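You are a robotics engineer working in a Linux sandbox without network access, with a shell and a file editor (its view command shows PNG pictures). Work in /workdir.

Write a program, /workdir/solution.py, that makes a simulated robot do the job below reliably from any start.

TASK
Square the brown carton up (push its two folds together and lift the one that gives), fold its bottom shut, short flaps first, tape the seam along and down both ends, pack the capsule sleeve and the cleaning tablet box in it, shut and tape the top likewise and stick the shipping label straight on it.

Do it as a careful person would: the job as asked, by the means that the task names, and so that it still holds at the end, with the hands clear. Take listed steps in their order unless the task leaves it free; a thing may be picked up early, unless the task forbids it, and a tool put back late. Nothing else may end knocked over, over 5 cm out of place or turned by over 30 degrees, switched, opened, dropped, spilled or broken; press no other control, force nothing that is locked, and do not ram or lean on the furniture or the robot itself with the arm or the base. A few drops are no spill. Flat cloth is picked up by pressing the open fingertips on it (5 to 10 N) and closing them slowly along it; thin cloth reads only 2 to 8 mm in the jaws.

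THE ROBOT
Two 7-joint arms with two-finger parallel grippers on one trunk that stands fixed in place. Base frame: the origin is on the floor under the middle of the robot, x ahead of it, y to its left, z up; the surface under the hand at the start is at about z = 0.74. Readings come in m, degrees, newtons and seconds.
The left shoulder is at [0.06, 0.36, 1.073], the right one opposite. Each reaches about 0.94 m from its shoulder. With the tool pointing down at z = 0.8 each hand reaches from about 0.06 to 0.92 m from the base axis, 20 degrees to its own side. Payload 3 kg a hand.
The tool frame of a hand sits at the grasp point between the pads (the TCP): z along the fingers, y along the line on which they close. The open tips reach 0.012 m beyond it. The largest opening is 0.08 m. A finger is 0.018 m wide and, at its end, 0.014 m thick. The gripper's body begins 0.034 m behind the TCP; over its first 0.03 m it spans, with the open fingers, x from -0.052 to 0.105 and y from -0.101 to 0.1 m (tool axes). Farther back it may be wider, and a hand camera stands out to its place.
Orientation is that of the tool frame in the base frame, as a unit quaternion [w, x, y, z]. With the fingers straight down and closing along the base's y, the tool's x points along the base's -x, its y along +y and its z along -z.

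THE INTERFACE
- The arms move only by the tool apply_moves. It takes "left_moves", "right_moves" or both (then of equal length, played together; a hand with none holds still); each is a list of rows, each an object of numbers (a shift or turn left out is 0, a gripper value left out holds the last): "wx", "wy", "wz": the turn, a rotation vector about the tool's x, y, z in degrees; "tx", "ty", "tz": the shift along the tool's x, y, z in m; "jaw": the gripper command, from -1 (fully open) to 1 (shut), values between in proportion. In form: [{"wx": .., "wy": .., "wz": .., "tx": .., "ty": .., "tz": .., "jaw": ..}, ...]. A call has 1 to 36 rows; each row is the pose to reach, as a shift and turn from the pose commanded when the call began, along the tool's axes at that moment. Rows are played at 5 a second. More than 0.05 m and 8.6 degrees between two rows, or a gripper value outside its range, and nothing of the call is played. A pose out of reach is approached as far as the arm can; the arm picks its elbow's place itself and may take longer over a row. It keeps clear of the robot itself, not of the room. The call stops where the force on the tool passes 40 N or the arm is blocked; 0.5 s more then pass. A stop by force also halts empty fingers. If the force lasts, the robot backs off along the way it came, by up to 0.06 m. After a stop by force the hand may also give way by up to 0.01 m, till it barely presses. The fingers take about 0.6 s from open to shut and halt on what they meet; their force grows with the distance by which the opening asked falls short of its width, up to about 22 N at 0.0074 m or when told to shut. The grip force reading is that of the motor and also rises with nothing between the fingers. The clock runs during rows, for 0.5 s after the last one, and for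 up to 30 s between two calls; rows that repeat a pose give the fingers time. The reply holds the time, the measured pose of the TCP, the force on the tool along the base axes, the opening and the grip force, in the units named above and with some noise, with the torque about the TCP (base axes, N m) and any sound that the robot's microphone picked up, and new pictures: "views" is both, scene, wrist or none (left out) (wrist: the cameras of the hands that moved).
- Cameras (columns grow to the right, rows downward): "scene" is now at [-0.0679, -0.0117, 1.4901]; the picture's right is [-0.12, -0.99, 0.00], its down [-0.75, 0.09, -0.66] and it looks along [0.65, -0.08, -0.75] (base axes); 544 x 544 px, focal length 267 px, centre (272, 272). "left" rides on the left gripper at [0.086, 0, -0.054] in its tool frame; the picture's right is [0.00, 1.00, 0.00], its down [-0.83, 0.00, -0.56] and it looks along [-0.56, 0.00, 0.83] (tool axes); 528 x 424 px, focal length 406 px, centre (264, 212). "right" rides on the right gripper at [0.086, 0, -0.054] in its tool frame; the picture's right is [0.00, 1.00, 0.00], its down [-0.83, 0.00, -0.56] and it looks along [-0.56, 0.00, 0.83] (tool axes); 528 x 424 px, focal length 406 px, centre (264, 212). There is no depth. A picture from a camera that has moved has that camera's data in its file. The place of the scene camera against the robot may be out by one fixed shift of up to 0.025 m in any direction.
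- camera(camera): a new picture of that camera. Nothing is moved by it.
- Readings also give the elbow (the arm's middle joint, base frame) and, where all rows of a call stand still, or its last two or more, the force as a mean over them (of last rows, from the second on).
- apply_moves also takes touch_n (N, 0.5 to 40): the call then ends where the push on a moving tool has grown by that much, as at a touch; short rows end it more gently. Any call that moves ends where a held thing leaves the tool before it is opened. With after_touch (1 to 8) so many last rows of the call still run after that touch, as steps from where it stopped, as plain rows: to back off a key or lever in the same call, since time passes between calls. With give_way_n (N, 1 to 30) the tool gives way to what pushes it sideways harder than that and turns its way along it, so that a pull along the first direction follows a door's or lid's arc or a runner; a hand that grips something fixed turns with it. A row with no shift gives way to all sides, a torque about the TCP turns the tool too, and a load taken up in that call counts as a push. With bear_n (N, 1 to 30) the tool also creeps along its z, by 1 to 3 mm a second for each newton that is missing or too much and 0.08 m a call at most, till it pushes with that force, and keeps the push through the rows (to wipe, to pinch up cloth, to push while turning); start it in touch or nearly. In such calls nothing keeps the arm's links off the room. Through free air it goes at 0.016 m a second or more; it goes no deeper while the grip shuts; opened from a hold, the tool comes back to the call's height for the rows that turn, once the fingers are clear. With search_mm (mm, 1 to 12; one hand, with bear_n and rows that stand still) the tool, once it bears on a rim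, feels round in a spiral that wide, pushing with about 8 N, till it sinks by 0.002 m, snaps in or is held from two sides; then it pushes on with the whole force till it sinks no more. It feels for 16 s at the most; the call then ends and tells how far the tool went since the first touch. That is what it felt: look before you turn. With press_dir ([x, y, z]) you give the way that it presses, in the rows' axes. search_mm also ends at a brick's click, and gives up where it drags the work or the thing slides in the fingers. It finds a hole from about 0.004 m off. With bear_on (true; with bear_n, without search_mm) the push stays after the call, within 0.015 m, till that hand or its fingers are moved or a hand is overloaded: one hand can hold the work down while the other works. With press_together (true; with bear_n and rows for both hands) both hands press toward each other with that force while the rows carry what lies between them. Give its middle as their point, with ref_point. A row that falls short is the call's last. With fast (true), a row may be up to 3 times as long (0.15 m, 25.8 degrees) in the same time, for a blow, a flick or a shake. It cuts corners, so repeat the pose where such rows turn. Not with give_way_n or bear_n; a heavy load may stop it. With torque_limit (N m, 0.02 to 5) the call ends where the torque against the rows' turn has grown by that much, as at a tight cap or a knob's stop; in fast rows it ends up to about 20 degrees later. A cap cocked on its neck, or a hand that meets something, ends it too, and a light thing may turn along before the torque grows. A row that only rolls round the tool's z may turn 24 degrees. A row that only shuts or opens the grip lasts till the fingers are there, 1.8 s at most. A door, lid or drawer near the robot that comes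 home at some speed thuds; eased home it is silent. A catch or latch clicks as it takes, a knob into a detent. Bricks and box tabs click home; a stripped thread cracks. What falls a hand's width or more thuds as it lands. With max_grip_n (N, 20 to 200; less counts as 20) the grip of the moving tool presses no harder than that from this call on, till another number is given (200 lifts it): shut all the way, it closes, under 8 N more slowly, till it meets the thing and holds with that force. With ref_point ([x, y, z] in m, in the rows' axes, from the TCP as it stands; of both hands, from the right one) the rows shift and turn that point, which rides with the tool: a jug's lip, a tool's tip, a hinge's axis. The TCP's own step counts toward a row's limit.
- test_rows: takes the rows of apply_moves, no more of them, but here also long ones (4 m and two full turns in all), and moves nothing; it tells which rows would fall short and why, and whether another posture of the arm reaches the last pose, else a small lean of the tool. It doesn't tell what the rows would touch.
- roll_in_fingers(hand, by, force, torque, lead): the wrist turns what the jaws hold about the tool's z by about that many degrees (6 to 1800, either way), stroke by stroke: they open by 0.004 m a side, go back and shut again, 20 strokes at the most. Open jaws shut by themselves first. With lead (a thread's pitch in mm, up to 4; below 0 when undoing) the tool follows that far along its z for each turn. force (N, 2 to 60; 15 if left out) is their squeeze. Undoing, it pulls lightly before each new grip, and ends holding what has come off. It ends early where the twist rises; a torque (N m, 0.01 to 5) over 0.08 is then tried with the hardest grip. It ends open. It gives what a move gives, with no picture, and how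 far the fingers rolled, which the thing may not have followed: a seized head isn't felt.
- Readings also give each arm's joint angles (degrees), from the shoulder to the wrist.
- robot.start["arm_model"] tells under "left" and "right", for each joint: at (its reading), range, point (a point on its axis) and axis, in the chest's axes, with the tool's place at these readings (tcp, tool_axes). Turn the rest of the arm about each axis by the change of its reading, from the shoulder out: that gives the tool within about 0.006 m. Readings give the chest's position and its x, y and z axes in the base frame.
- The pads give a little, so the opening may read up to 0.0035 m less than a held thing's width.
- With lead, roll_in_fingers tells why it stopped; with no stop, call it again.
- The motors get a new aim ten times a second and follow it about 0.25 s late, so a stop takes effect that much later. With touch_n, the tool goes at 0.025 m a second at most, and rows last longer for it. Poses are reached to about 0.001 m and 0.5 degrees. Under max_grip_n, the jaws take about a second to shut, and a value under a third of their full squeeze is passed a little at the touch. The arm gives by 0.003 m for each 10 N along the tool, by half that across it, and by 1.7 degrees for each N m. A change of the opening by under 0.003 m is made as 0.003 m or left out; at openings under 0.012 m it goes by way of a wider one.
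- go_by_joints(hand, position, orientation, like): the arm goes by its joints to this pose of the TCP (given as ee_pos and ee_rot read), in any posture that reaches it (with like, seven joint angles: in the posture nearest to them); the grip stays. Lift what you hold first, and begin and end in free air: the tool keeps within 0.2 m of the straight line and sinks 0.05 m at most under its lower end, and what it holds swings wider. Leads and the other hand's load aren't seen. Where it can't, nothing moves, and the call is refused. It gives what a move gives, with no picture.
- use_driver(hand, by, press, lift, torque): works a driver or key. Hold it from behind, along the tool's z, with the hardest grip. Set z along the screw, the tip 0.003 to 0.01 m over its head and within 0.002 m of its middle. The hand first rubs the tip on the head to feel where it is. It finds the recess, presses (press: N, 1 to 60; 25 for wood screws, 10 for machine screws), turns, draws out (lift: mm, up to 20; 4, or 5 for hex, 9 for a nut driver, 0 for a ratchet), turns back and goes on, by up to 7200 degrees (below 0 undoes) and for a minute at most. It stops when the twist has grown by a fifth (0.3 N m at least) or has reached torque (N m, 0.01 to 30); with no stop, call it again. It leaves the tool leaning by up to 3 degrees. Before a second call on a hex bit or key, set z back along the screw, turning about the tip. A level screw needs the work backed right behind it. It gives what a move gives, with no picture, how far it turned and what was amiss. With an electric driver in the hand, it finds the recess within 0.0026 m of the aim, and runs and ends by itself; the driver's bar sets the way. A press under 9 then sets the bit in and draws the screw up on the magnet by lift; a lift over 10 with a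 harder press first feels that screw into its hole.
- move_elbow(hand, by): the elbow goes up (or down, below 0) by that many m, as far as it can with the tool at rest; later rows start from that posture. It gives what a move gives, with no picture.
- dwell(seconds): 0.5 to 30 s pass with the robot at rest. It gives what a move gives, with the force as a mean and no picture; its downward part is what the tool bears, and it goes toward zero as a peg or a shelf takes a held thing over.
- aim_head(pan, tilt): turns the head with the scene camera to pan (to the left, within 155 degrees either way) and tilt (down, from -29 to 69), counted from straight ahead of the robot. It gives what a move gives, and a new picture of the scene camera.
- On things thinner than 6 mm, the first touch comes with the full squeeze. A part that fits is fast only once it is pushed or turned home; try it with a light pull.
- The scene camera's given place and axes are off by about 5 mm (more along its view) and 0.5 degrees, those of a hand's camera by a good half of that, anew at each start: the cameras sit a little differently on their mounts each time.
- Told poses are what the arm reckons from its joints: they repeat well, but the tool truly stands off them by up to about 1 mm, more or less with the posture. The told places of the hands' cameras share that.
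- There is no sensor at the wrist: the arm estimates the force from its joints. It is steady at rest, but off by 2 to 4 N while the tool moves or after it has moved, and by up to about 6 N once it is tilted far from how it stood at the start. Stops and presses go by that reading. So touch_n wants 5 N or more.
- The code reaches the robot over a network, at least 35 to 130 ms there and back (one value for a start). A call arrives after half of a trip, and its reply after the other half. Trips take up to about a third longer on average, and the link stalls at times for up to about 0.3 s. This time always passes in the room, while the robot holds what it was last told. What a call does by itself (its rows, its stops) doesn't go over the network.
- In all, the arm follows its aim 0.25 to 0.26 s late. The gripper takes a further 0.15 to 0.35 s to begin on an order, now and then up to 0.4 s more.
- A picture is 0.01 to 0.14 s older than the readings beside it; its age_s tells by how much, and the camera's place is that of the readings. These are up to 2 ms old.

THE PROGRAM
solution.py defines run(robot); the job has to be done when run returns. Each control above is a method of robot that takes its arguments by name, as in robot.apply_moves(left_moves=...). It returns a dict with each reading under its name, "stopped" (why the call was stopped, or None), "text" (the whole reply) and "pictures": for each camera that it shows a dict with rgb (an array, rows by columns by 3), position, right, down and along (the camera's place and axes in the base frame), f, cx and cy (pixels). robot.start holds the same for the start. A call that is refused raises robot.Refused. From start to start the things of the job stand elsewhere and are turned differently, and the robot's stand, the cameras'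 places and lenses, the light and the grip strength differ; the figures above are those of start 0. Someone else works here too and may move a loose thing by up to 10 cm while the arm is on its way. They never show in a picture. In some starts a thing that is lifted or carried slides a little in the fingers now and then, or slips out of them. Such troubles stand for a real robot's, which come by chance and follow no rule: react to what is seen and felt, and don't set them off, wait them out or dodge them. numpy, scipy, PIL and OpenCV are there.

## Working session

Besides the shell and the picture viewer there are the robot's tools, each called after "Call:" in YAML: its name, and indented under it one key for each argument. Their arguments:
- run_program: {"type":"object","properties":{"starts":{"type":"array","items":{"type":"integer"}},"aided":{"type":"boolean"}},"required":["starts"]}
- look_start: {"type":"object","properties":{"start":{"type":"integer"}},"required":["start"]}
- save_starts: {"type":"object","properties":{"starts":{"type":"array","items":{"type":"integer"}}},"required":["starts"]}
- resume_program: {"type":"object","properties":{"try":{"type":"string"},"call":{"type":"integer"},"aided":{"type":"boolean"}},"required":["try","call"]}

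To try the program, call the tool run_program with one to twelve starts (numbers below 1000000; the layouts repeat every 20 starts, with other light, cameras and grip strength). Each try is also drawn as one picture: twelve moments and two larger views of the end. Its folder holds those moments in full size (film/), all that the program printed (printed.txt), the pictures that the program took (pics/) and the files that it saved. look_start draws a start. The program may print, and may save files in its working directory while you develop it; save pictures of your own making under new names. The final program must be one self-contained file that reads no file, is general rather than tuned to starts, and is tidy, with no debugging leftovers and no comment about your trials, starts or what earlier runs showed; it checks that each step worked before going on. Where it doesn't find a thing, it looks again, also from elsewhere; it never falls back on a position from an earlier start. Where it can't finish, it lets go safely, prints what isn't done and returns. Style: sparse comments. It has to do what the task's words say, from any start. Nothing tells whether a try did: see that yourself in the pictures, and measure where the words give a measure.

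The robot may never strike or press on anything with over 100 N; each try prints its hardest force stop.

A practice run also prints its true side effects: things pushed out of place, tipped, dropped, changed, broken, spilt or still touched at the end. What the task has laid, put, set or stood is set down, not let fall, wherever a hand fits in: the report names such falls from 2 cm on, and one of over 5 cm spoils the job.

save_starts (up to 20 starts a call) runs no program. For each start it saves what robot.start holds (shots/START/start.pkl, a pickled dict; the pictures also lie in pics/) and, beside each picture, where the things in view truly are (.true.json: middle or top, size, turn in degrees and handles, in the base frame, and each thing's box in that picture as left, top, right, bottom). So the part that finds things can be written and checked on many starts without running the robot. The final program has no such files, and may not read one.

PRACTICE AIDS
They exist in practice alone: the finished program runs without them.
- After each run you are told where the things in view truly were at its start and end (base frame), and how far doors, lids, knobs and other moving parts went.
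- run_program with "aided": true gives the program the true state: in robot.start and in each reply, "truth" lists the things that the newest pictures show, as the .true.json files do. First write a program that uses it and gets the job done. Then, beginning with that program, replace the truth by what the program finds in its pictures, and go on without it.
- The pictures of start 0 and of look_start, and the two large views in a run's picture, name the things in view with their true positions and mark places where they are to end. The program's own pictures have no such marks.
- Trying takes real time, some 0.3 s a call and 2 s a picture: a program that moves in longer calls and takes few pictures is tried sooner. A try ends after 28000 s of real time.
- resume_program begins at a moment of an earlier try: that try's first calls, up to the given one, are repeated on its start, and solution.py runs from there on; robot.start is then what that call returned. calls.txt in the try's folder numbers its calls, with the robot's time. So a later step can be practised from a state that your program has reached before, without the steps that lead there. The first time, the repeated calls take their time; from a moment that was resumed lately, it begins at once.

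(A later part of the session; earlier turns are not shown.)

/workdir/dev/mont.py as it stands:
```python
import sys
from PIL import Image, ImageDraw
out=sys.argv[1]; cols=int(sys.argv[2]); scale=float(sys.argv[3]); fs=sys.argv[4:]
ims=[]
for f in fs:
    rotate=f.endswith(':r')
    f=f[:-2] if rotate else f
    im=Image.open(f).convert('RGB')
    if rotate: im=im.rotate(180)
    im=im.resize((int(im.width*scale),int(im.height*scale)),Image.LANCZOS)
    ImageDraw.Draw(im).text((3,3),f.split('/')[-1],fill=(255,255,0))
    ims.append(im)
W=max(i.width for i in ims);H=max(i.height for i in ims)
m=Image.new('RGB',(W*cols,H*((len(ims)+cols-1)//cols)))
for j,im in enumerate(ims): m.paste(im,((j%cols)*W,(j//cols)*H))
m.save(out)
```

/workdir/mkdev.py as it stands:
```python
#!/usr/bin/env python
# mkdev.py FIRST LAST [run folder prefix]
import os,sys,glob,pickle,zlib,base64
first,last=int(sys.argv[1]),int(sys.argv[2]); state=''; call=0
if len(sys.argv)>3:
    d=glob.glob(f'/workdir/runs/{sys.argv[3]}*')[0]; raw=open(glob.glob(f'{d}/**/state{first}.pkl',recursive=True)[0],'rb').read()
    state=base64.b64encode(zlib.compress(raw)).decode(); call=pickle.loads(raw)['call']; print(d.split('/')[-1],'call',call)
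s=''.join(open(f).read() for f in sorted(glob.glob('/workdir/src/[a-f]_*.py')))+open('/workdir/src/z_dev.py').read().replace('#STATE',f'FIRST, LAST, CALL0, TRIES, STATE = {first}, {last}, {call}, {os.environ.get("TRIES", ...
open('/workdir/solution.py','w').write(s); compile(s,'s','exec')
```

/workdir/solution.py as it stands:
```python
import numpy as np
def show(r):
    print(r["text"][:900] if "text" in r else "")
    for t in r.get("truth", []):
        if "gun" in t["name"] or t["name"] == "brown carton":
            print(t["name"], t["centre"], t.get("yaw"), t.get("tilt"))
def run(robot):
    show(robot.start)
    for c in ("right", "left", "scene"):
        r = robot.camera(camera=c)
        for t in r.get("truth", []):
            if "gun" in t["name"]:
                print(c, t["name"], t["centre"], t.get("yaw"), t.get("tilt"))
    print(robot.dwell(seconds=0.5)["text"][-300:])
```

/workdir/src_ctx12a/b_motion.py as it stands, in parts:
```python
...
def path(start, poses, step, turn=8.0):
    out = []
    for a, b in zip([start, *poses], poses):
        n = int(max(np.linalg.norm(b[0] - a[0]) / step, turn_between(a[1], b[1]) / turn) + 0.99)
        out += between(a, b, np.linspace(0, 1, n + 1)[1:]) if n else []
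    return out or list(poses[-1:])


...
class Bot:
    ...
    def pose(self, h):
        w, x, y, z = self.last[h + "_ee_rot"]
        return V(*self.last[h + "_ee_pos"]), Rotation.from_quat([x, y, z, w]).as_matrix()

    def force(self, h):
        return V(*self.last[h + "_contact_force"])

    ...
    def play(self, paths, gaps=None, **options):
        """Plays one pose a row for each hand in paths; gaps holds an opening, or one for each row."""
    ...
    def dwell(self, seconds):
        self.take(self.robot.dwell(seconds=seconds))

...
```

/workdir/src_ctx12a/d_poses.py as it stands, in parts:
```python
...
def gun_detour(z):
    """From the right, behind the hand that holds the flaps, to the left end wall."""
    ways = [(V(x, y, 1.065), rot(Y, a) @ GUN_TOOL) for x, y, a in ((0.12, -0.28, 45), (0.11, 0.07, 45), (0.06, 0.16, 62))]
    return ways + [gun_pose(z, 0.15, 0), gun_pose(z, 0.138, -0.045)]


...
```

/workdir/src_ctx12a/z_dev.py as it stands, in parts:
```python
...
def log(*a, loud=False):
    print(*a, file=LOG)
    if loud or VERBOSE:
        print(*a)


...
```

Call:
resume_program:
  try: "108_start1016"
  call: 120
  aided: true

```text
start 1016: the program ran to its end; ended at 316 s after 4 calls; force stops 0; side effects: tape gun on the floor; order carton back bottom is still touched; order carton front bottom is still touched; picture: runs/109_start1016/film.png
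truly, at the start (base frame, m): capsule sleeve middle [0.713, 0.102, 0.76], turned 95.0 degrees; brown carton inside top [0.461, 0.026, 0.813], turned -110.0 degrees; cleaning tablet box middle [0.661, -0.162, 0.757], turned -107.0 degrees; shipping label middle [0.593, 0.273, 0.815], turned -94.0 degrees; long dark post middle [0.665, 0.455, 0.832], turned -90.0 degrees; label feeder middle [0.619, 0.272, 0.777], turned -94.0 degrees; long dark post middle [0.665, 0.505, 0.832], turned -90.0 degrees; brass thumb nut middle [0.585, 0.46, 0.75], turned -90.0 degrees; short pale post middle [0.665, 0.555, 0.818], turned -90.0 degrees; brass thumb nut middle [0.585, 0.515, 0.75], turned -90.0 degrees; brown carton back top flap middle [0.536, -0.15, 0.751], turned to 0.0 degrees (shut 90.0, open 0.0); post rack middle [0.665, 0.53, 0.758], turned -90.0 degrees; red tape gun middle [0.551, -0.324, 0.769], turned -9.0 degrees; brown carton back wall middle [0.455, -0.121, 0.751], turned to 178.0 degrees (shut 90.0, open 0.0); short pale post middle [0.665, 0.605, 0.818], turned -90.0 degrees; steel collar middle [0.585, 0.575, 0.744], turned -90.0 degrees
truly, at the end (base frame, m): brown carton middle [0.354, -0.034, 0.861], turned -98.0 degrees; brown carton inside top [0.425, -0.045, 0.906], turned -98.0 degrees; cleaning tablet box middle [0.661, -0.162, 0.757], turned -107.0 degrees; shipping label middle [0.593, 0.273, 0.815], turned -94.0 degrees; brown carton back bottom flap middle [0.46, -0.056, 0.914], turned to 86.8 degrees (shut 90.0, open 0.0); brown carton front bottom flap middle [0.389, -0.039, 0.914], turned to 87.1 degrees (shut 90.0, open 0.0); brown carton left bottom flap middle [0.432, 0.018, 0.908], turned to 89.6 degrees (shut 90.0, open 0.0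); brown carton left wall middle [0.439, 0.053, 0.861], turned to 87.3 degrees (shut 90.0, open 0.0); brown carton front top flap middle [0.354, -0.034, 0.775], turned to 0.9 degrees (shut 90.0, open 0.0); brown carton left top flap middle [0.439, 0.053, 0.779], turned to 0.4 degrees (shut 90.0, open 0.0); label feeder middle [0.619, 0.272, 0.777], turned -94.0 degrees
truly, parts that move: brown carton back top flap turns from 90 (shut) to 0 (open) degrees: 0 at the start, 0 to 1 on the way, 0.4 at the end; brown carton back wall turns from 90 (shut) to 0 (open) degrees: 178 at the start, 47.4 to 178 on the way, 92.7 at the end; brown carton left bottom flap turns from 90 (shut) to 0 (open) degrees: 0 at the start, 0 to 147.8 on the way, 89.6 at the end; brown carton front bottom flap turns from 90 (shut) to 0 (open) degrees: 0 at the start, -0.7 to 90.3 on the way, 87.1 at the end; brown carton left wall turns from 90 (shut) to 0 (open) degrees: 2 at the start, 2 to 132.6 on the way, 87.3 at the end; brown carton back bottom flap turns from 90 (shut) to 0 (open) degrees: 0 at the start, -0.8 to 90.3 on the way, 86.8 at the end; brown carton left top flap turns from 90 (shut) to 0 (open) degrees: 0 at the start, 0 to 0.4 on the way, 0.4 at the end; brown carton front top flap turns from 90 (shut) to 0 (open) degrees: 0 at the start, 0 to 1 on the way, 0.9 at the end
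time_s: 314.1
left_ee_pos: [0.4181, -0.1042, 0.9312]
left_ee_rot: [0.219, 0.444, 0.862, -0.112]
left_contact_force: [-0.8, -0.8, 7.4]
left_ft_torque: [0.08, -0.03, -0.1]
left_finger_gap: 0.0601
left_finger_force: 1.0
left_joint angles: [53.0, 12.4, 0.6, 137.8, 9.0, 1.4, -9.8]
left_elbow: [0.149, 0.241, 1.3639]
right_ee_pos: [0.4559, 0.136, 1.0497]
right_ee_rot: [-0.593, 0.091, 0.8, 0.014]
right_contact_force: [-0.6, 1.8, 0.2]
right_ft_torque: [-0.21, -0.16, 0.29]
right_finger_gap: 0.0
right_finger_force: 22.9
right_joint angles: [21.8, 55.6, 26.4, 55.4, 36.6, 118.5, 64.4]
right_elbow: [0.327, -0.2131, 1.191]
right joints allow a turn about the tool's z of: [60.0, -300.0]
chest position: [-0.0001, -0.0, 1.0732]
chest axes: [[1.0, 0.0, 0.0001], [0.0, 1.0, 0.0], [-0.0001, 0.0, 1.0]]
head pan, tilt: [-6.1, 42.8]
heard: thud
stopped in row 24 (right hand): the held thing left the tool; the co

right_finger_gap: 0.0
right_finger_force: 22.5
right_joint angles: [21.8, 55.6, 26.4, 55.4, 36.6, 118.5, 64.4]
right_elbow: [0.327, -0.2131, 1.191]
chest position: [-0.0001, -0.0, 1.0732]
chest axes: [[1.0, 0.0, 0.0001], [0.0, 1.0, 0.0], [-0.0001, 0.0, 1.0]]
head pan, tilt: [-6.1, 42.8]
heard: thud
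```

```bash
cd /workdir && cat src/[a-f]_*.py > solution.py && cat >> solution.py <<'E'

import pickle
np.set_printoptions(precision=3, suppress=True, linewidth=200)
def run(robot):
    class B(Bot):
        def __init__(self, robot):
            self.robot, self.last, self.heard = robot, robot.start, ""
            self.aim = {h: self.pose(h) for h in HANDS}
    bot = B(robot)
    def trace(k, cams=("right",)):
        for c in cams:
            r = robot.camera(camera=c)
            for t in r.get("truth", []):
                if "gun" in t["name"] and c == "right":
                    p, m = bot.pose(R)
                    print(k, p, "rel", (1000 * m.T @ (V(*t["centre"]) - p)).round(), t.get("yaw"), t.get("tilt"), bot.force(R), bot.force(L), bot.gap(R))
    trace(0)
    place = V(0.422, -0.041, -6)
    detour = [on(place, pose) for pose in gun_detour(UPSIDE_DOWN)]
    rows = path(bot.aim[R], detour, 0.045)
    print(len(rows))
    done = 0
    for n in (12, 16, 19, 21, 23, 25, 28, len(rows)):
        bot.play({R: rows[done:n]})
        done = n
        trace(n, ("right", "scene"))
E
```

```text
(no output)
```

Call:
resume_program:
  try: "108_start1016"
  call: 119
  aided: true

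```text
start 1016: the program crashed; ended at 318 s after 11 calls; force stops 0; side effects: order carton back bottom is still touched; order carton front bottom is still touched; picture: runs/110_start1016/film.png
truly, at the start (base frame, m): capsule sleeve middle [0.713, 0.102, 0.76], turned 95.0 degrees; brown carton inside top [0.461, 0.026, 0.813], turned -110.0 degrees; cleaning tablet box middle [0.661, -0.162, 0.757], turned -107.0 degrees; shipping label middle [0.593, 0.273, 0.815], turned -94.0 degrees; long dark post middle [0.665, 0.455, 0.832], turned -90.0 degrees; label feeder middle [0.619, 0.272, 0.777], turned -94.0 degrees; long dark post middle [0.665, 0.505, 0.832], turned -90.0 degrees; brass thumb nut middle [0.585, 0.46, 0.75], turned -90.0 degrees; short pale post middle [0.665, 0.555, 0.818], turned -90.0 degrees; brass thumb nut middle [0.585, 0.515, 0.75], turned -90.0 degrees; brown carton back top flap middle [0.536, -0.15, 0.751], turned to 0.0 degrees (shut 90.0, open 0.0); post rack middle [0.665, 0.53, 0.758], turned -90.0 degrees; red tape gun middle [0.551, -0.324, 0.769], turned -9.0 degrees; brown carton back wall middle [0.455, -0.121, 0.751], turned to 178.0 degrees (shut 90.0, open 0.0); short pale post middle [0.665, 0.605, 0.818], turned -90.0 degrees; steel collar middle [0.585, 0.575, 0.744], turned -90.0 degrees
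truly, at the end (base frame, m): brown carton middle [0.354, -0.034, 0.861], turned -98.0 degrees; capsule sleeve middle [0.713, 0.102, 0.76], turned 95.0 degrees; cleaning tablet box middle [0.661, -0.162, 0.757], turned -107.0 degrees; shipping label middle [0.593, 0.273, 0.815], turned -94.0 degrees; brown carton back bottom flap middle [0.46, -0.056, 0.914], turned to 87.0 degrees (shut 90.0, open 0.0); brown carton front bottom flap middle [0.389, -0.039, 0.914], turned to 87.2 degrees (shut 90.0, open 0.0); brown carton left bottom flap middle [0.433, 0.018, 0.908], turned to 89.6 degrees (shut 90.0, open 0.0); brown carton left wall middle [0.44, 0.053, 0.861], turned to 87.4 degrees (shut 90.0, open 0.0); brown carton front top flap middle [0.354, -0.034, 0.775], turned to 0.8 degrees (shut 90.0, open 0.0); label feeder middle [0.619, 0.272, 0.777], turned -94.0 degrees; red tape gun middle [0.392, 0.425, 0.789], turned -94.0 degrees
truly, parts that move: brown carton back top flap turns from 90 (shut) to 0 (open) degrees: 0 at the start, 0 to 1 on the way, 0.4 at the end; brown carton back wall turns from 90 (shut) to 0 (open) degrees: 178 at the start, 47.4 to 178 on the way, 92.7 at the end; brown carton left bottom flap turns from 90 (shut) to 0 (open) degrees: 0 at the start, 0 to 147.8 on the way, 89.6 at the end; brown carton front bottom flap turns from 90 (shut) to 0 (open) degrees: 0 at the start, -0.7 to 90.3 on the way, 87.2 at the end; brown carton left wall turns from 90 (shut) to 0 (open) degrees: 2 at the start, 2 to 132.6 on the way, 87.4 at the end; brown carton back bottom flap turns from 90 (shut) to 0 (open) degrees: 0 at the start, -0.8 to 90.3 on the way, 87 at the end; brown carton left top flap turns from 90 (shut) to 0 (open) degrees: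 0 at the start, 0 to 0 on the way, -0 at the end; brown carton front top flap turns from 90 (shut) to 0 (open) degrees: 0 at the start, 0 to 1 on the way, 0.8 at the end
0 [ 0.552 -0.337  1.009] rel [-35.  17.  12.] -9.0 0 [ 0.8 -0.9 -4.5] [ 0.  -0.4 12.5] 0.022
23
12 [ 0.533 -0.07   1.064] rel [-35.  17.  12.] -6.0 45 [ 0.6  0.2 -3.8] [-0.6 -1.3 12.4] 0.022
16 [0.513 0.08  1.065] rel [-36.  18.  12.] -6.0 57 [ 0.7 -0.2 -4.4] [ 0.1 -1.3 12.5] 0.022
19 [0.473 0.134 1.076] rel [-35.  18.  11.] -17.0 76 [-1.   0.7 -5.1] [-0.3 -1.  12.3] 0.022
Traceback (most recent call last):
  File "solution.py", line 1474, in run
    bot.play({R: rows[done:n]})
    ~~~~~~~~^^^^^^^^^^^^^^^^^^^
  File "solution.py", line 227, in play
    self.take(self.robot.apply_moves(**moves, **options), "touch_n" in options)
    ~~~~~~~~~^^^^^^^^^^^^^^^^^^^^^^^^^^^^^^^^^^^^^^^^^^^^^^^^^^^^^^^^^^^^^^^^^^
  File "solution.py", line 207, in take
    raise Failed(f"the arm was stopped: {reply['stopped']}")
<run_path>.Failed: the arm was stopped: stopped in row 2 (right hand): the held thing left the tool; the commanded pose is now the measured one
```

```bash
cd /workdir && ls runs/110_start1016/pics runs/110_start1016/film && python dev/mont.py /tmp/m.png 3 0.9 $(ls runs/110_start1016/pics/*.png | tail -6)
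```

```text
runs/110_start1016/film:
00_0s.png
01_22s.png
02_41s.png
03_58s.png
04_78s.png
05_121s.png
06_139s.png
07_175s.png
08_221s.png
09_279s.png
10_312s.png
11_318s.png

runs/110_start1016/pics:
148_right.json
148_right.png
151_right.json
151_right.png
152_scene.json
152_scene.png
154_right.json
154_right.png
155_scene.json
155_scene.png
157_right.json
157_right.png
158_scene.json
158_scene.png
```

View /tmp/m.png

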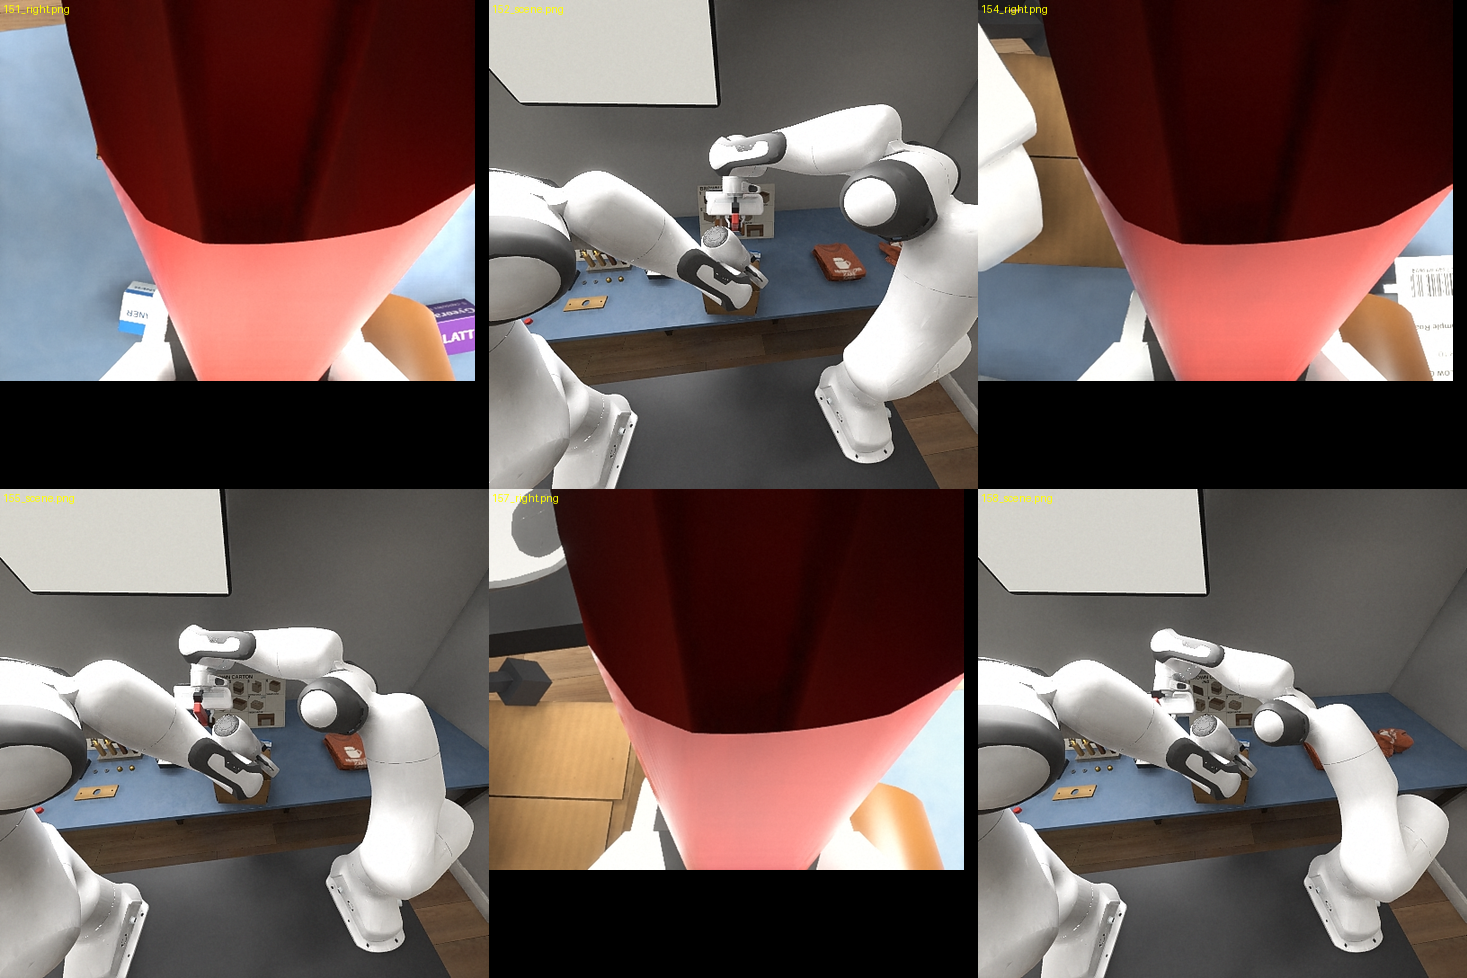

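```bash
cd /workdir && cat src/[a-f]_*.py > solution.py && cat > dev/slip_head.py <<'E'

np.set_printoptions(precision=3, suppress=True, linewidth=200)
def setup(robot):
    class B(Bot):
        def __init__(self, robot):
            self.robot, self.last, self.heard = robot, robot.start, ""
            self.aim = {h: self.pose(h) for h in HANDS}
    bot = B(robot)
    def trace(k, cams=("right",)):
        for c in cams:
            r = robot.camera(camera=c)
            for t in r.get("truth", []):
                if "gun" in t["name"] and c == "right":
                    p, m = bot.pose(R)
                    print(k, "t%.1f" % bot.last["time_s"], p, "rel", (1000 * m.T @ (V(*t["centre"]) - p)).round(), t.get("yaw"), t.get("tilt"), bot.force(R), bot.last["right_ft_torque"], bot.gap(R), bot.last["right_finger_force"])
    return bot, trace
E
cat dev/slip_head.py >> solution.py; cat >> solution.py <<'E'
def run(robot):
    bot, trace = setup(robot)
    trace(0)
    place = V(0.422, -0.041, -6)
    detour = [on(place, pose) for pose in gun_detour(UPSIDE_DOWN)]
    rows = path(bot.aim[R], detour, 0.045)
    p0 = bot.aim[R][0] + 0.03 * Z
    still = [(p0, r) for _, r in rows]
    done = 0
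    try:
        for n in (12, 16, 19, 20, 21, 22, 23):
            bot.play({R: still[done:n]})
            done = n
            trace(n)
        bot.dwell(10)
        trace("dwelt")
    except Failed as e:
        print(n, e, bot.last["time_s"])
E
```

```text
(no output)
```

Call:
resume_program:
  try: "108_start1016"
  call: 119
  aided: true

```text
start 1016: the program ran to its end; ended at 329 s after 17 calls; force stops 0; side effects: order carton back bottom is still touched; order carton front bottom is still touched; tape gun is still touched; picture: runs/111_start1016/film.png
truly, at the start (base frame, m): capsule sleeve middle [0.713, 0.102, 0.76], turned 95.0 degrees; brown carton inside top [0.461, 0.026, 0.813], turned -110.0 degrees; cleaning tablet box middle [0.661, -0.162, 0.757], turned -107.0 degrees; shipping label middle [0.593, 0.273, 0.815], turned -94.0 degrees; long dark post middle [0.665, 0.455, 0.832], turned -90.0 degrees; label feeder middle [0.619, 0.272, 0.777], turned -94.0 degrees; long dark post middle [0.665, 0.505, 0.832], turned -90.0 degrees; brass thumb nut middle [0.585, 0.46, 0.75], turned -90.0 degrees; short pale post middle [0.665, 0.555, 0.818], turned -90.0 degrees; brass thumb nut middle [0.585, 0.515, 0.75], turned -90.0 degrees; brown carton back top flap middle [0.536, -0.15, 0.751], turned to 0.0 degrees (shut 90.0, open 0.0); post rack middle [0.665, 0.53, 0.758], turned -90.0 degrees; red tape gun middle [0.551, -0.324, 0.769], turned -9.0 degrees; brown carton back wall middle [0.455, -0.121, 0.751], turned to 178.0 degrees (shut 90.0, open 0.0); short pale post middle [0.665, 0.605, 0.818], turned -90.0 degrees; steel collar middle [0.585, 0.575, 0.744], turned -90.0 degrees
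truly, at the end (base frame, m): brown carton middle [0.354, -0.034, 0.861], turned -98.0 degrees; brown carton inside top [0.425, -0.044, 0.906], turned -98.0 degrees; cleaning tablet box middle [0.661, -0.162, 0.757], turned -107.0 degrees; shipping label middle [0.593, 0.273, 0.815], turned -94.0 degrees; red tape gun middle [0.553, -0.322, 1.001], turned -105.0 degrees; brown carton back bottom flap middle [0.459, -0.056, 0.912], turned to 90.3 degrees (shut 90.0, open 0.0); brown carton front bottom flap middle [0.389, -0.039, 0.912], turned to 90.3 degrees (shut 90.0, open 0.0); brown carton right wall middle [0.409, -0.148, 0.861], turned to 87.3 degrees (shut 90.0, open 0.0); brown carton back wall middle [0.495, -0.061, 0.861], turned to 92.7 degrees (shut 90.0, open 0.0); brown carton right top flap middle [0.409, -0.148, 0.779], turned to 0.0 degrees (shut 90.0, open 0.0); brown carton back top flap middle [0.495, -0.061, 0.775], turned to 0.4 degrees (shut 90.0, open 0.0); brown carton front top flap middle [0.354, -0.034, 0.775], turned to 0.9 degrees (shut 90.0, open 0.0); folded orange t-shirt middle [0.572, -0.585, 0.791], turned -90.0 degrees; folded orange t-shirt middle [0.572, -0.59, 0.771], turned -89.0 degrees; folded orange t-shirt middle [0.571, -0.583, 0.75], turned -91.0 degrees
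truly, parts that move: brown carton back top flap turns from 90 (shut) to 0 (open) degrees: 0 at the start, 0 to 0.5 on the way, 0.4 at the end; brown carton back wall turns from 90 (shut) to 0 (open) degrees: 178 at the start, 92.7 to 178 on the way, 92.7 at the end; brown carton back bottom flap turns from 90 (shut) to 0 (open) degrees: 90.3 at the start, 90.2 to 90.3 on the way, 90.3 at the end; brown carton front bottom flap turns from 90 (shut) to 0 (open) degrees: 90.3 at the start, 90.3 to 90.3 on the way, 90.3 at the end; brown carton front top flap turns from 90 (shut) to 0 (open) degrees: 1 at the start, 0.8 to 1 on the way, 0.9 at the end; brown carton right wall turns from 90 (shut) to 0 (open) degrees: 87.3 at the start, 87.3 to 87.3 on the way, 87.3 at the end; brown carton right top flap turns from 90 (shut) to 0 (open) degrees: 0 at the start, 0 to 0 on the way, 0 at the end
0 t308.4 [ 0.552 -0.337  1.009] rel [-35.  17.  12.] -9.0 0 [ 0.8 -0.9 -4.5] [-0.14, 0.38, -0.14] 0.022 29.2
12 t311.5 [ 0.552 -0.336  1.04 ] rel [-35.  17.  12.] -6.0 46 [ 0.1 -0.3 -5.4] [0.11, 0.23, -0.3] 0.022 28.8
16 t313.0 [ 0.553 -0.337  1.04 ] rel [-35.  18.  13.] -6.0 57 [-0.3  0.  -5.2] [0.06, -0.16, -0.18] 0.022 29.2
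19 t314.3 [ 0.553 -0.336  1.04 ] rel [-35.  18.  13.] -17.0 77 [-1.3  0.6 -5.4] [-0.14, 0.04, -0.03] 0.022 29.1
20 t315.2 [ 0.552 -0.336  1.039] rel [-36.  17.  12.] -37.0 84 [-0.6  0.3 -5.2] [-0.1, 0.06, -0.14] 0.022 29.0
21 t316.1 [ 0.552 -0.336  1.039] rel [-36.  18.  12.] -106.0 91 [-0.6  1.6 -3.3] [-0.15, -0.28, 0.02] 0.022 28.9
22 t316.9 [ 0.552 -0.336  1.04 ] rel [-35.  18.  12.] -105.0 91 [-0.7  1.5 -4.5] [-0.11, -0.13, -0.05] 0.022 29.0
23 t317.8 [ 0.552 -0.336  1.04 ] rel [-35.  18.  12.] -105.0 91 [-0.8  1.5 -4.6] [-0.11, -0.14, -0.04] 0.022 29.0
dwelt t328.5 [ 0.552 -0.336  1.04 ] rel [-35.  18.  12.] -105.0 91 [-0.8  1.4 -4.6] [-0.1, -0.14, -0.05] 0.022 28.9
```

```bash
cd /workdir && cat src/[a-f]_*.py dev/slip_head.py > solution.py; cat >> solution.py <<'E'
def run(robot):
    bot, trace = setup(robot)
    place = V(0.422, -0.041, -6)
    detour = [on(place, pose) for pose in gun_detour(UPSIDE_DOWN)]
    rows = path(bot.aim[R], detour, 0.045)
    try:
        bot.play({R: rows[:18]})
        trace(18)
        for n, pose in enumerate(path(bot.aim[R], rows[18:], 0.008, 2)):
            bot.play({R: [pose]})
            trace(n)
            print("    L", bot.force(L), bot.last["left_ft_torque"], bot.pose(L)[0])
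    except Failed as e:
        print(e, bot.last["time_s"], bot.pose(R)[0], bot.force(L))
        trace("end", ("right", "scene", "left"))
E
```

```text
(no output)
```

Call:
resume_program:
  try: "108_start1016"
  call: 119
  aided: true

```text
start 1016: the program ran to its end; ended at 329 s after 38 calls; force stops 0; side effects: order carton back bottom is still touched; order carton front bottom is still touched; tape gun is still touched; picture: runs/112_start1016/film.png
truly, at the start (base frame, m): capsule sleeve middle [0.713, 0.102, 0.76], turned 95.0 degrees; brown carton inside top [0.461, 0.026, 0.813], turned -110.0 degrees; cleaning tablet box middle [0.661, -0.162, 0.757], turned -107.0 degrees; shipping label middle [0.593, 0.273, 0.815], turned -94.0 degrees; long dark post middle [0.665, 0.455, 0.832], turned -90.0 degrees; label feeder middle [0.619, 0.272, 0.777], turned -94.0 degrees; long dark post middle [0.665, 0.505, 0.832], turned -90.0 degrees; brass thumb nut middle [0.585, 0.46, 0.75], turned -90.0 degrees; short pale post middle [0.665, 0.555, 0.818], turned -90.0 degrees; brass thumb nut middle [0.585, 0.515, 0.75], turned -90.0 degrees; brown carton back top flap middle [0.536, -0.15, 0.751], turned to 0.0 degrees (shut 90.0, open 0.0); post rack middle [0.665, 0.53, 0.758], turned -90.0 degrees; red tape gun middle [0.551, -0.324, 0.769], turned -9.0 degrees; brown carton back wall middle [0.455, -0.121, 0.751], turned to 178.0 degrees (shut 90.0, open 0.0); short pale post middle [0.665, 0.605, 0.818], turned -90.0 degrees; steel collar middle [0.585, 0.575, 0.744], turned -90.0 degrees
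truly, at the end (base frame, m): brown carton middle [0.354, -0.034, 0.861], turned -98.0 degrees; brown carton inside top [0.425, -0.044, 0.906], turned -98.0 degrees; cleaning tablet box middle [0.661, -0.162, 0.757], turned -107.0 degrees; shipping label middle [0.593, 0.273, 0.815], turned -94.0 degrees; red tape gun middle [0.444, 0.159, 1.004], turned -101.0 degrees; brown carton back bottom flap middle [0.459, -0.056, 0.912], turned to 90.3 degrees (shut 90.0, open 0.0); brown carton front bottom flap middle [0.389, -0.039, 0.912], turned to 90.3 degrees (shut 90.0, open 0.0); brown carton left bottom flap middle [0.432, 0.018, 0.908], turned to 90.0 degrees (shut 90.0, open 0.0); brown carton left wall middle [0.439, 0.053, 0.861], turned to 87.3 degrees (shut 90.0, open 0.0); brown carton front top flap middle [0.354, -0.034, 0.775], turned to 0.9 degrees (shut 90.0, open 0.0); label feeder middle [0.619, 0.272, 0.777], turned -94.0 degrees
truly, parts that move: brown carton back top flap turns from 90 (shut) to 0 (open) degrees: 0 at the start, 0 to 0 on the way, 0 at the end; brown carton back wall turns from 90 (shut) to 0 (open) degrees: 178 at the start, 92.7 to 178 on the way, 92.7 at the end; brown carton back bottom flap turns from 90 (shut) to 0 (open) degrees: 90.3 at the start, 90.3 to 90.3 on the way, 90.3 at the end; brown carton front bottom flap turns from 90 (shut) to 0 (open) degrees: 90.3 at the start, 90.3 to 90.3 on the way, 90.3 at the end; brown carton front top flap turns from 90 (shut) to 0 (open) degrees: 1 at the start, 0.9 to 1 on the way, 0.9 at the end; brown carton left bottom flap turns from 90 (shut) to 0 (open) degrees: 90 at the start, 90 to 90 on the way, 90 at the end; brown carton right top flap turns from 90 (shut) to 0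 (open) degrees: 0 at the start, 0 to 0 on the way, 0 at the end; brown carton left wall turns from 90 (shut) to 0 (open) degrees: 87.3 at the start, 87.3 to 87.3 on the way, 87.3 at the end
6
    L [-1.2 -0.9 11.9] [0.09, 0.19, -0.1] [ 0.418 -0.104  0.928]
4 t317.1 [0.468 0.137 1.077] rel [-35.  18.  11.] -20.0 78 [-0.7  0.6 -6.5] [-0.11, 0.13, -0.04] 0.022 28.6
    L [-0.8 -0.8 12.2] [0.11, 0.23, -0.11] [ 0.418 -0.104  0.928]
5 t317.9 [0.465 0.14  1.079] rel [-36.  18.  11.] -24.0 80 [-1.6 -0.5 -5.7] [0.02, 0.0, -0.22] 0.022 28.8
    L [-0.5 -1.1 11.8] [0.12, 0.16, -0.06] [ 0.418 -0.104  0.928]
6 t318.8 [0.462 0.143 1.08 ] rel [-36.  18.  11.] -29.0 82 [-0.5 -0.3 -5.4] [0.03, 0.06, -0.23] 0.022 28.6
    L [-0.4 -0.7 12. ] [0.12, 0.22, -0.1] [ 0.418 -0.104  0.928]
7 t319.9 [0.458 0.146 1.081] rel [-35.  17.  12.] -37.0 83 [ 0.  -0.3 -5. ] [0.14, 0.06, -0.22] 0.022 29.1
    L [ 0.2 -1.2 11.3] [0.1, 0.2, -0.08] [ 0.418 -0.104  0.928]
8 t320.8 [0.455 0.149 1.083] rel [-35.  17.  12.] -46.0 85 [-1.2  1.6 -4. ] [-0.03, -0.18, 0.03] 0.022 29.1
    L [-1.  -1.2 12. ] [0.07, 0.2, -0.09] [ 0.418 -0.104  0.928]
9 t321.7 [0.452 0.152 1.085] rel [-36.  17.  12.] -60.0 87 [-0.7  1.3 -5.1] [-0.14, 0.03, -0.14] 0.022 28.6
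    L [-0.8 -1.2 11.8] [0.12, 0.19, -0.07] [ 0.418 -0.104  0.928]
10 t322.6 [0.448 0.154 1.087] rel [-36.  17.  11.] -80.0 89 [-0.8 -0.3 -5.9] [-0.01, 0.15, -0.11] 0.022 29.0
    L [-0.6 -1.3 12.1] [0.12, 0.19, -0.1] [ 0.418 -0.104  0.928]
11 t323.5 [0.445 0.157 1.087] rel [-36.  17.  11.] -96.0 90 [-2.5  0.9 -4.8] [-0.15, 0.04, 0.02] 0.022 29.1
    L [-1.1 -0.9 12.2] [0.11, 0.18, -0.07] [ 0.418 -0.104  0.928]
12 t324.4 [0.445 0.155 1.081] rel [-36.  17.  11.] -101.0 90 [-0.6  0.7 -5.2] [-0.13, 0.08, 0.03] 0.022 29.1
    L [-1.3 -0.2 12.8] [0.11, 0.23, -0.09] [ 0.418 -0.104  0.928]
13 t325.3 [0.444 0.153 1.073] rel [-35.  17.  11.] -101.0 90 [ 0.4  0.2 -5. ] [-0.17, 0.12, 0.06] 0.022 29.2
    L [-0.8 -1.1 11.6] [0.09, 0.19, -0.16] [ 0.418 -0.104  0.928]
14 t326.2 [0.445 0.151 1.065] rel [-36.  17.  11.] -101.0 90 [-0.9  0.9 -4.1] [-0.16, -0.03, 0.11] 0.022 28.8
    L [-1.5 -0.2 12.6] [0.12, 0.19, -0.06] [ 0.418 -0.104  0.928]
15 t327.1 [0.443 0.149 1.058] rel [-35.  18.  12.] -101.0 90 [-1.   1.4 -5.4] [-0.11, -0.02, 0.02] 0.022 28.8
    L [-0.7 -0.9 12. ] [0.1, 0.2, -0.1] [ 0.418 -0.104  0.928]
16 t328.0 [0.443 0.148 1.05 ] rel [-36.  17.  11.] -102.0 90 [-0.3  0.8 -4.7] [-0.23, 0.08, -0.03] 0.022 28.8
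    L [-0.5 -1.1 11.7] [0.09, 0.19, -0.08] [ 0.418 -0.104  0.928]
17 t328.9 [0.443 0.145 1.043] rel [-36.  17.  11.] -101.0 90 [-0.2  0.  -3.7] [-0.14, 0.08, -0.06] 0.022 29.0
    L [-0.7 -0.7 12. ] [0.1, 0.21, -0.1] [ 0.418 -0.104  0.928]
```

```bash
cd /workdir && cat src/[a-f]_*.py dev/slip_head.py > solution.py; cat >> solution.py <<'E'
def run(robot):
    bot, trace = setup(robot)
    place = V(0.422, -0.041, -6)
    detour = [on(place, pose) for pose in gun_detour(UPSIDE_DOWN)]
    rows = path(bot.aim[R], detour, 0.045)
    try:
        bot.play({R: rows[:6]})
        p, r = bot.aim[R]
        trace(6)
        for n in range(8):
            bot.play({R: path(bot.aim[R], [(p - 0.18 * Y * (n % 2 == 0), r)], 0.045)})
            trace(n)
        bot.play({R: rows[6:19]})
        trace(19)
        bot.play({R: rows[19:21]})
        trace(21)
        bot.play({R: rows[21:]})
        trace(23)
    except Failed as e:
        print(e, bot.last["time_s"], bot.pose(R)[0], bot.force(L))
        trace("end", ("right", "scene", "left"))
E
```

```text
(no output)
```

Call:
resume_program:
  try: "108_start1016"
  call: 119
  aided: true

```text
start 1016: the program ran to its end; ended at 318 s after 12 calls; force stops 0; side effects: tape gun on the floor; order carton back bottom is still touched; order carton front bottom is still touched; picture: runs/113_start1016/film.png
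truly, at the start (base frame, m): capsule sleeve middle [0.713, 0.102, 0.76], turned 95.0 degrees; brown carton inside top [0.461, 0.026, 0.813], turned -110.0 degrees; cleaning tablet box middle [0.661, -0.162, 0.757], turned -107.0 degrees; shipping label middle [0.593, 0.273, 0.815], turned -94.0 degrees; long dark post middle [0.665, 0.455, 0.832], turned -90.0 degrees; label feeder middle [0.619, 0.272, 0.777], turned -94.0 degrees; long dark post middle [0.665, 0.505, 0.832], turned -90.0 degrees; brass thumb nut middle [0.585, 0.46, 0.75], turned -90.0 degrees; short pale post middle [0.665, 0.555, 0.818], turned -90.0 degrees; brass thumb nut middle [0.585, 0.515, 0.75], turned -90.0 degrees; brown carton back top flap middle [0.536, -0.15, 0.751], turned to 0.0 degrees (shut 90.0, open 0.0); post rack middle [0.665, 0.53, 0.758], turned -90.0 degrees; red tape gun middle [0.551, -0.324, 0.769], turned -9.0 degrees; brown carton back wall middle [0.455, -0.121, 0.751], turned to 178.0 degrees (shut 90.0, open 0.0); short pale post middle [0.665, 0.605, 0.818], turned -90.0 degrees; steel collar middle [0.585, 0.575, 0.744], turned -90.0 degrees
truly, at the end (base frame, m): brown carton middle [0.354, -0.034, 0.862], turned -97.0 degrees; brown carton inside top [0.425, -0.043, 0.907], turned -97.0 degrees; cleaning tablet box middle [0.661, -0.162, 0.757], turned -107.0 degrees; shipping label middle [0.593, 0.273, 0.815], turned -94.0 degrees; brown carton back bottom flap middle [0.46, -0.053, 0.915], turned to 87.0 degrees (shut 90.0, open 0.0); brown carton front bottom flap middle [0.389, -0.039, 0.915], turned to 87.1 degrees (shut 90.0, open 0.0); brown carton right wall middle [0.411, -0.147, 0.861], turned to 87.7 degrees (shut 90.0, open 0.0);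 brown carton back wall middle [0.495, -0.058, 0.862], turned to 92.3 degrees (shut 90.0, open 0.0); brown carton right top flap middle [0.411, -0.146, 0.779], turned to -0.0 degrees (shut 90.0, open 0.0); brown carton back top flap middle [0.495, -0.057, 0.776], turned to 1.2 degrees (shut 90.0, open 0.0); brown carton front top flap middle [0.354, -0.033, 0.776], turned to 0.5 degrees (shut 90.0, open 0.0); folded orange t-shirt middle [0.572, -0.585, 0.791], turned -90.0 degrees; folded orange t-shirt middle [0.572, -0.59, 0.771], turned -89.0 degrees; folded orange t-shirt middle [0.571, -0.583, 0.75], turned -91.0 degrees
truly, parts that move: brown carton back top flap turns from 90 (shut) to 0 (open) degrees: 0 at the start, 0 to 1.2 on the way, 1.2 at the end; brown carton back wall turns from 90 (shut) to 0 (open) degrees: 178 at the start, 92.3 to 178 on the way, 92.3 at the end; brown carton back bottom flap turns from 90 (shut) to 0 (open) degrees: 90.3 at the start, 87 to 90.3 on the way, 87 at the end; brown carton front bottom flap turns from 90 (shut) to 0 (open) degrees: 90.3 at the start, 87 to 90.3 on the way, 87.1 at the end; brown carton front top flap turns from 90 (shut) to 0 (open) degrees: 1 at the start, 0.5 to 1 on the way, 0.5 at the end; brown carton right wall turns from 90 (shut) to 0 (open) degrees: 87.7 at the start, 87.7 to 87.7 on the way, 87.7 at the end; brown carton right top flap turns from 90 (shut) to 0 (open) degrees: -0 at the start, -0 to -0 on the way, -0 at the end
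6 t310.4 [ 0.513 -0.331  1.065] rel [-35.  17.  12.] -7.0 45 [-0.2 -0.6 -5.4] [0.15, 0.1, -0.3] 0.022 29.0
0 t312.0 [ 0.512 -0.511  1.065] rel [-36.  17.  12.] -6.0 45 [ 1.   0.1 -5.2] [-0.07, 0.21, -0.03] 0.022 28.9
1 t313.5 [ 0.512 -0.331  1.065] rel [-36.  17.  12.] -7.0 45 [ 0.7 -0.6 -4.5] [-0.02, 0.07, 0.08] 0.022 29.7
2 t315.7 [ 0.513 -0.51   1.065] rel [-35.  17.  11.] -7.0 45 [-0.4  0.7 -5.4] [-0.14, 0.11, -0.03] 0.022 28.8
the arm was stopped: stopped in row 4 (right hand): the held thing left the tool; the commanded pose is now the measured one 317.9 [ 0.513 -0.33   1.065] [0.  0.8 8.7]
end t317.9 [ 0.513 -0.33   1.065] rel [ 16. 111. 462.] -177.0 46 [-0.7 -1.3 -0.7] [0.06, -0.13, -0.2] 0.0 22.7
```

```bash
cd /workdir
cat > dev/lg.sh <<'E'
#!/bin/bash
for f in /workdir/runs/$1*/log.txt; do echo "== $f" | cut -d/ -f4; grep -E "TROUBLE|MOVED|leant|!|GAVE" $f | grep -v -E "as much as was asked|refused go_by" | cut -c1-170; grep SLID $f | grep -v "16$" | cut -c1-90 | head -8; echo $(grep -E "tails" $f) "| label" $(grep "lab " $f | tail -1 | cut -c7-) "| lamp" $(grep -E "^  J" $f | awk '{print $NF}' | sort -n | head -1); done
E
chmod +x dev/lg.sh; ./mkdev.py 0 16
```

```text
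(no output)
```

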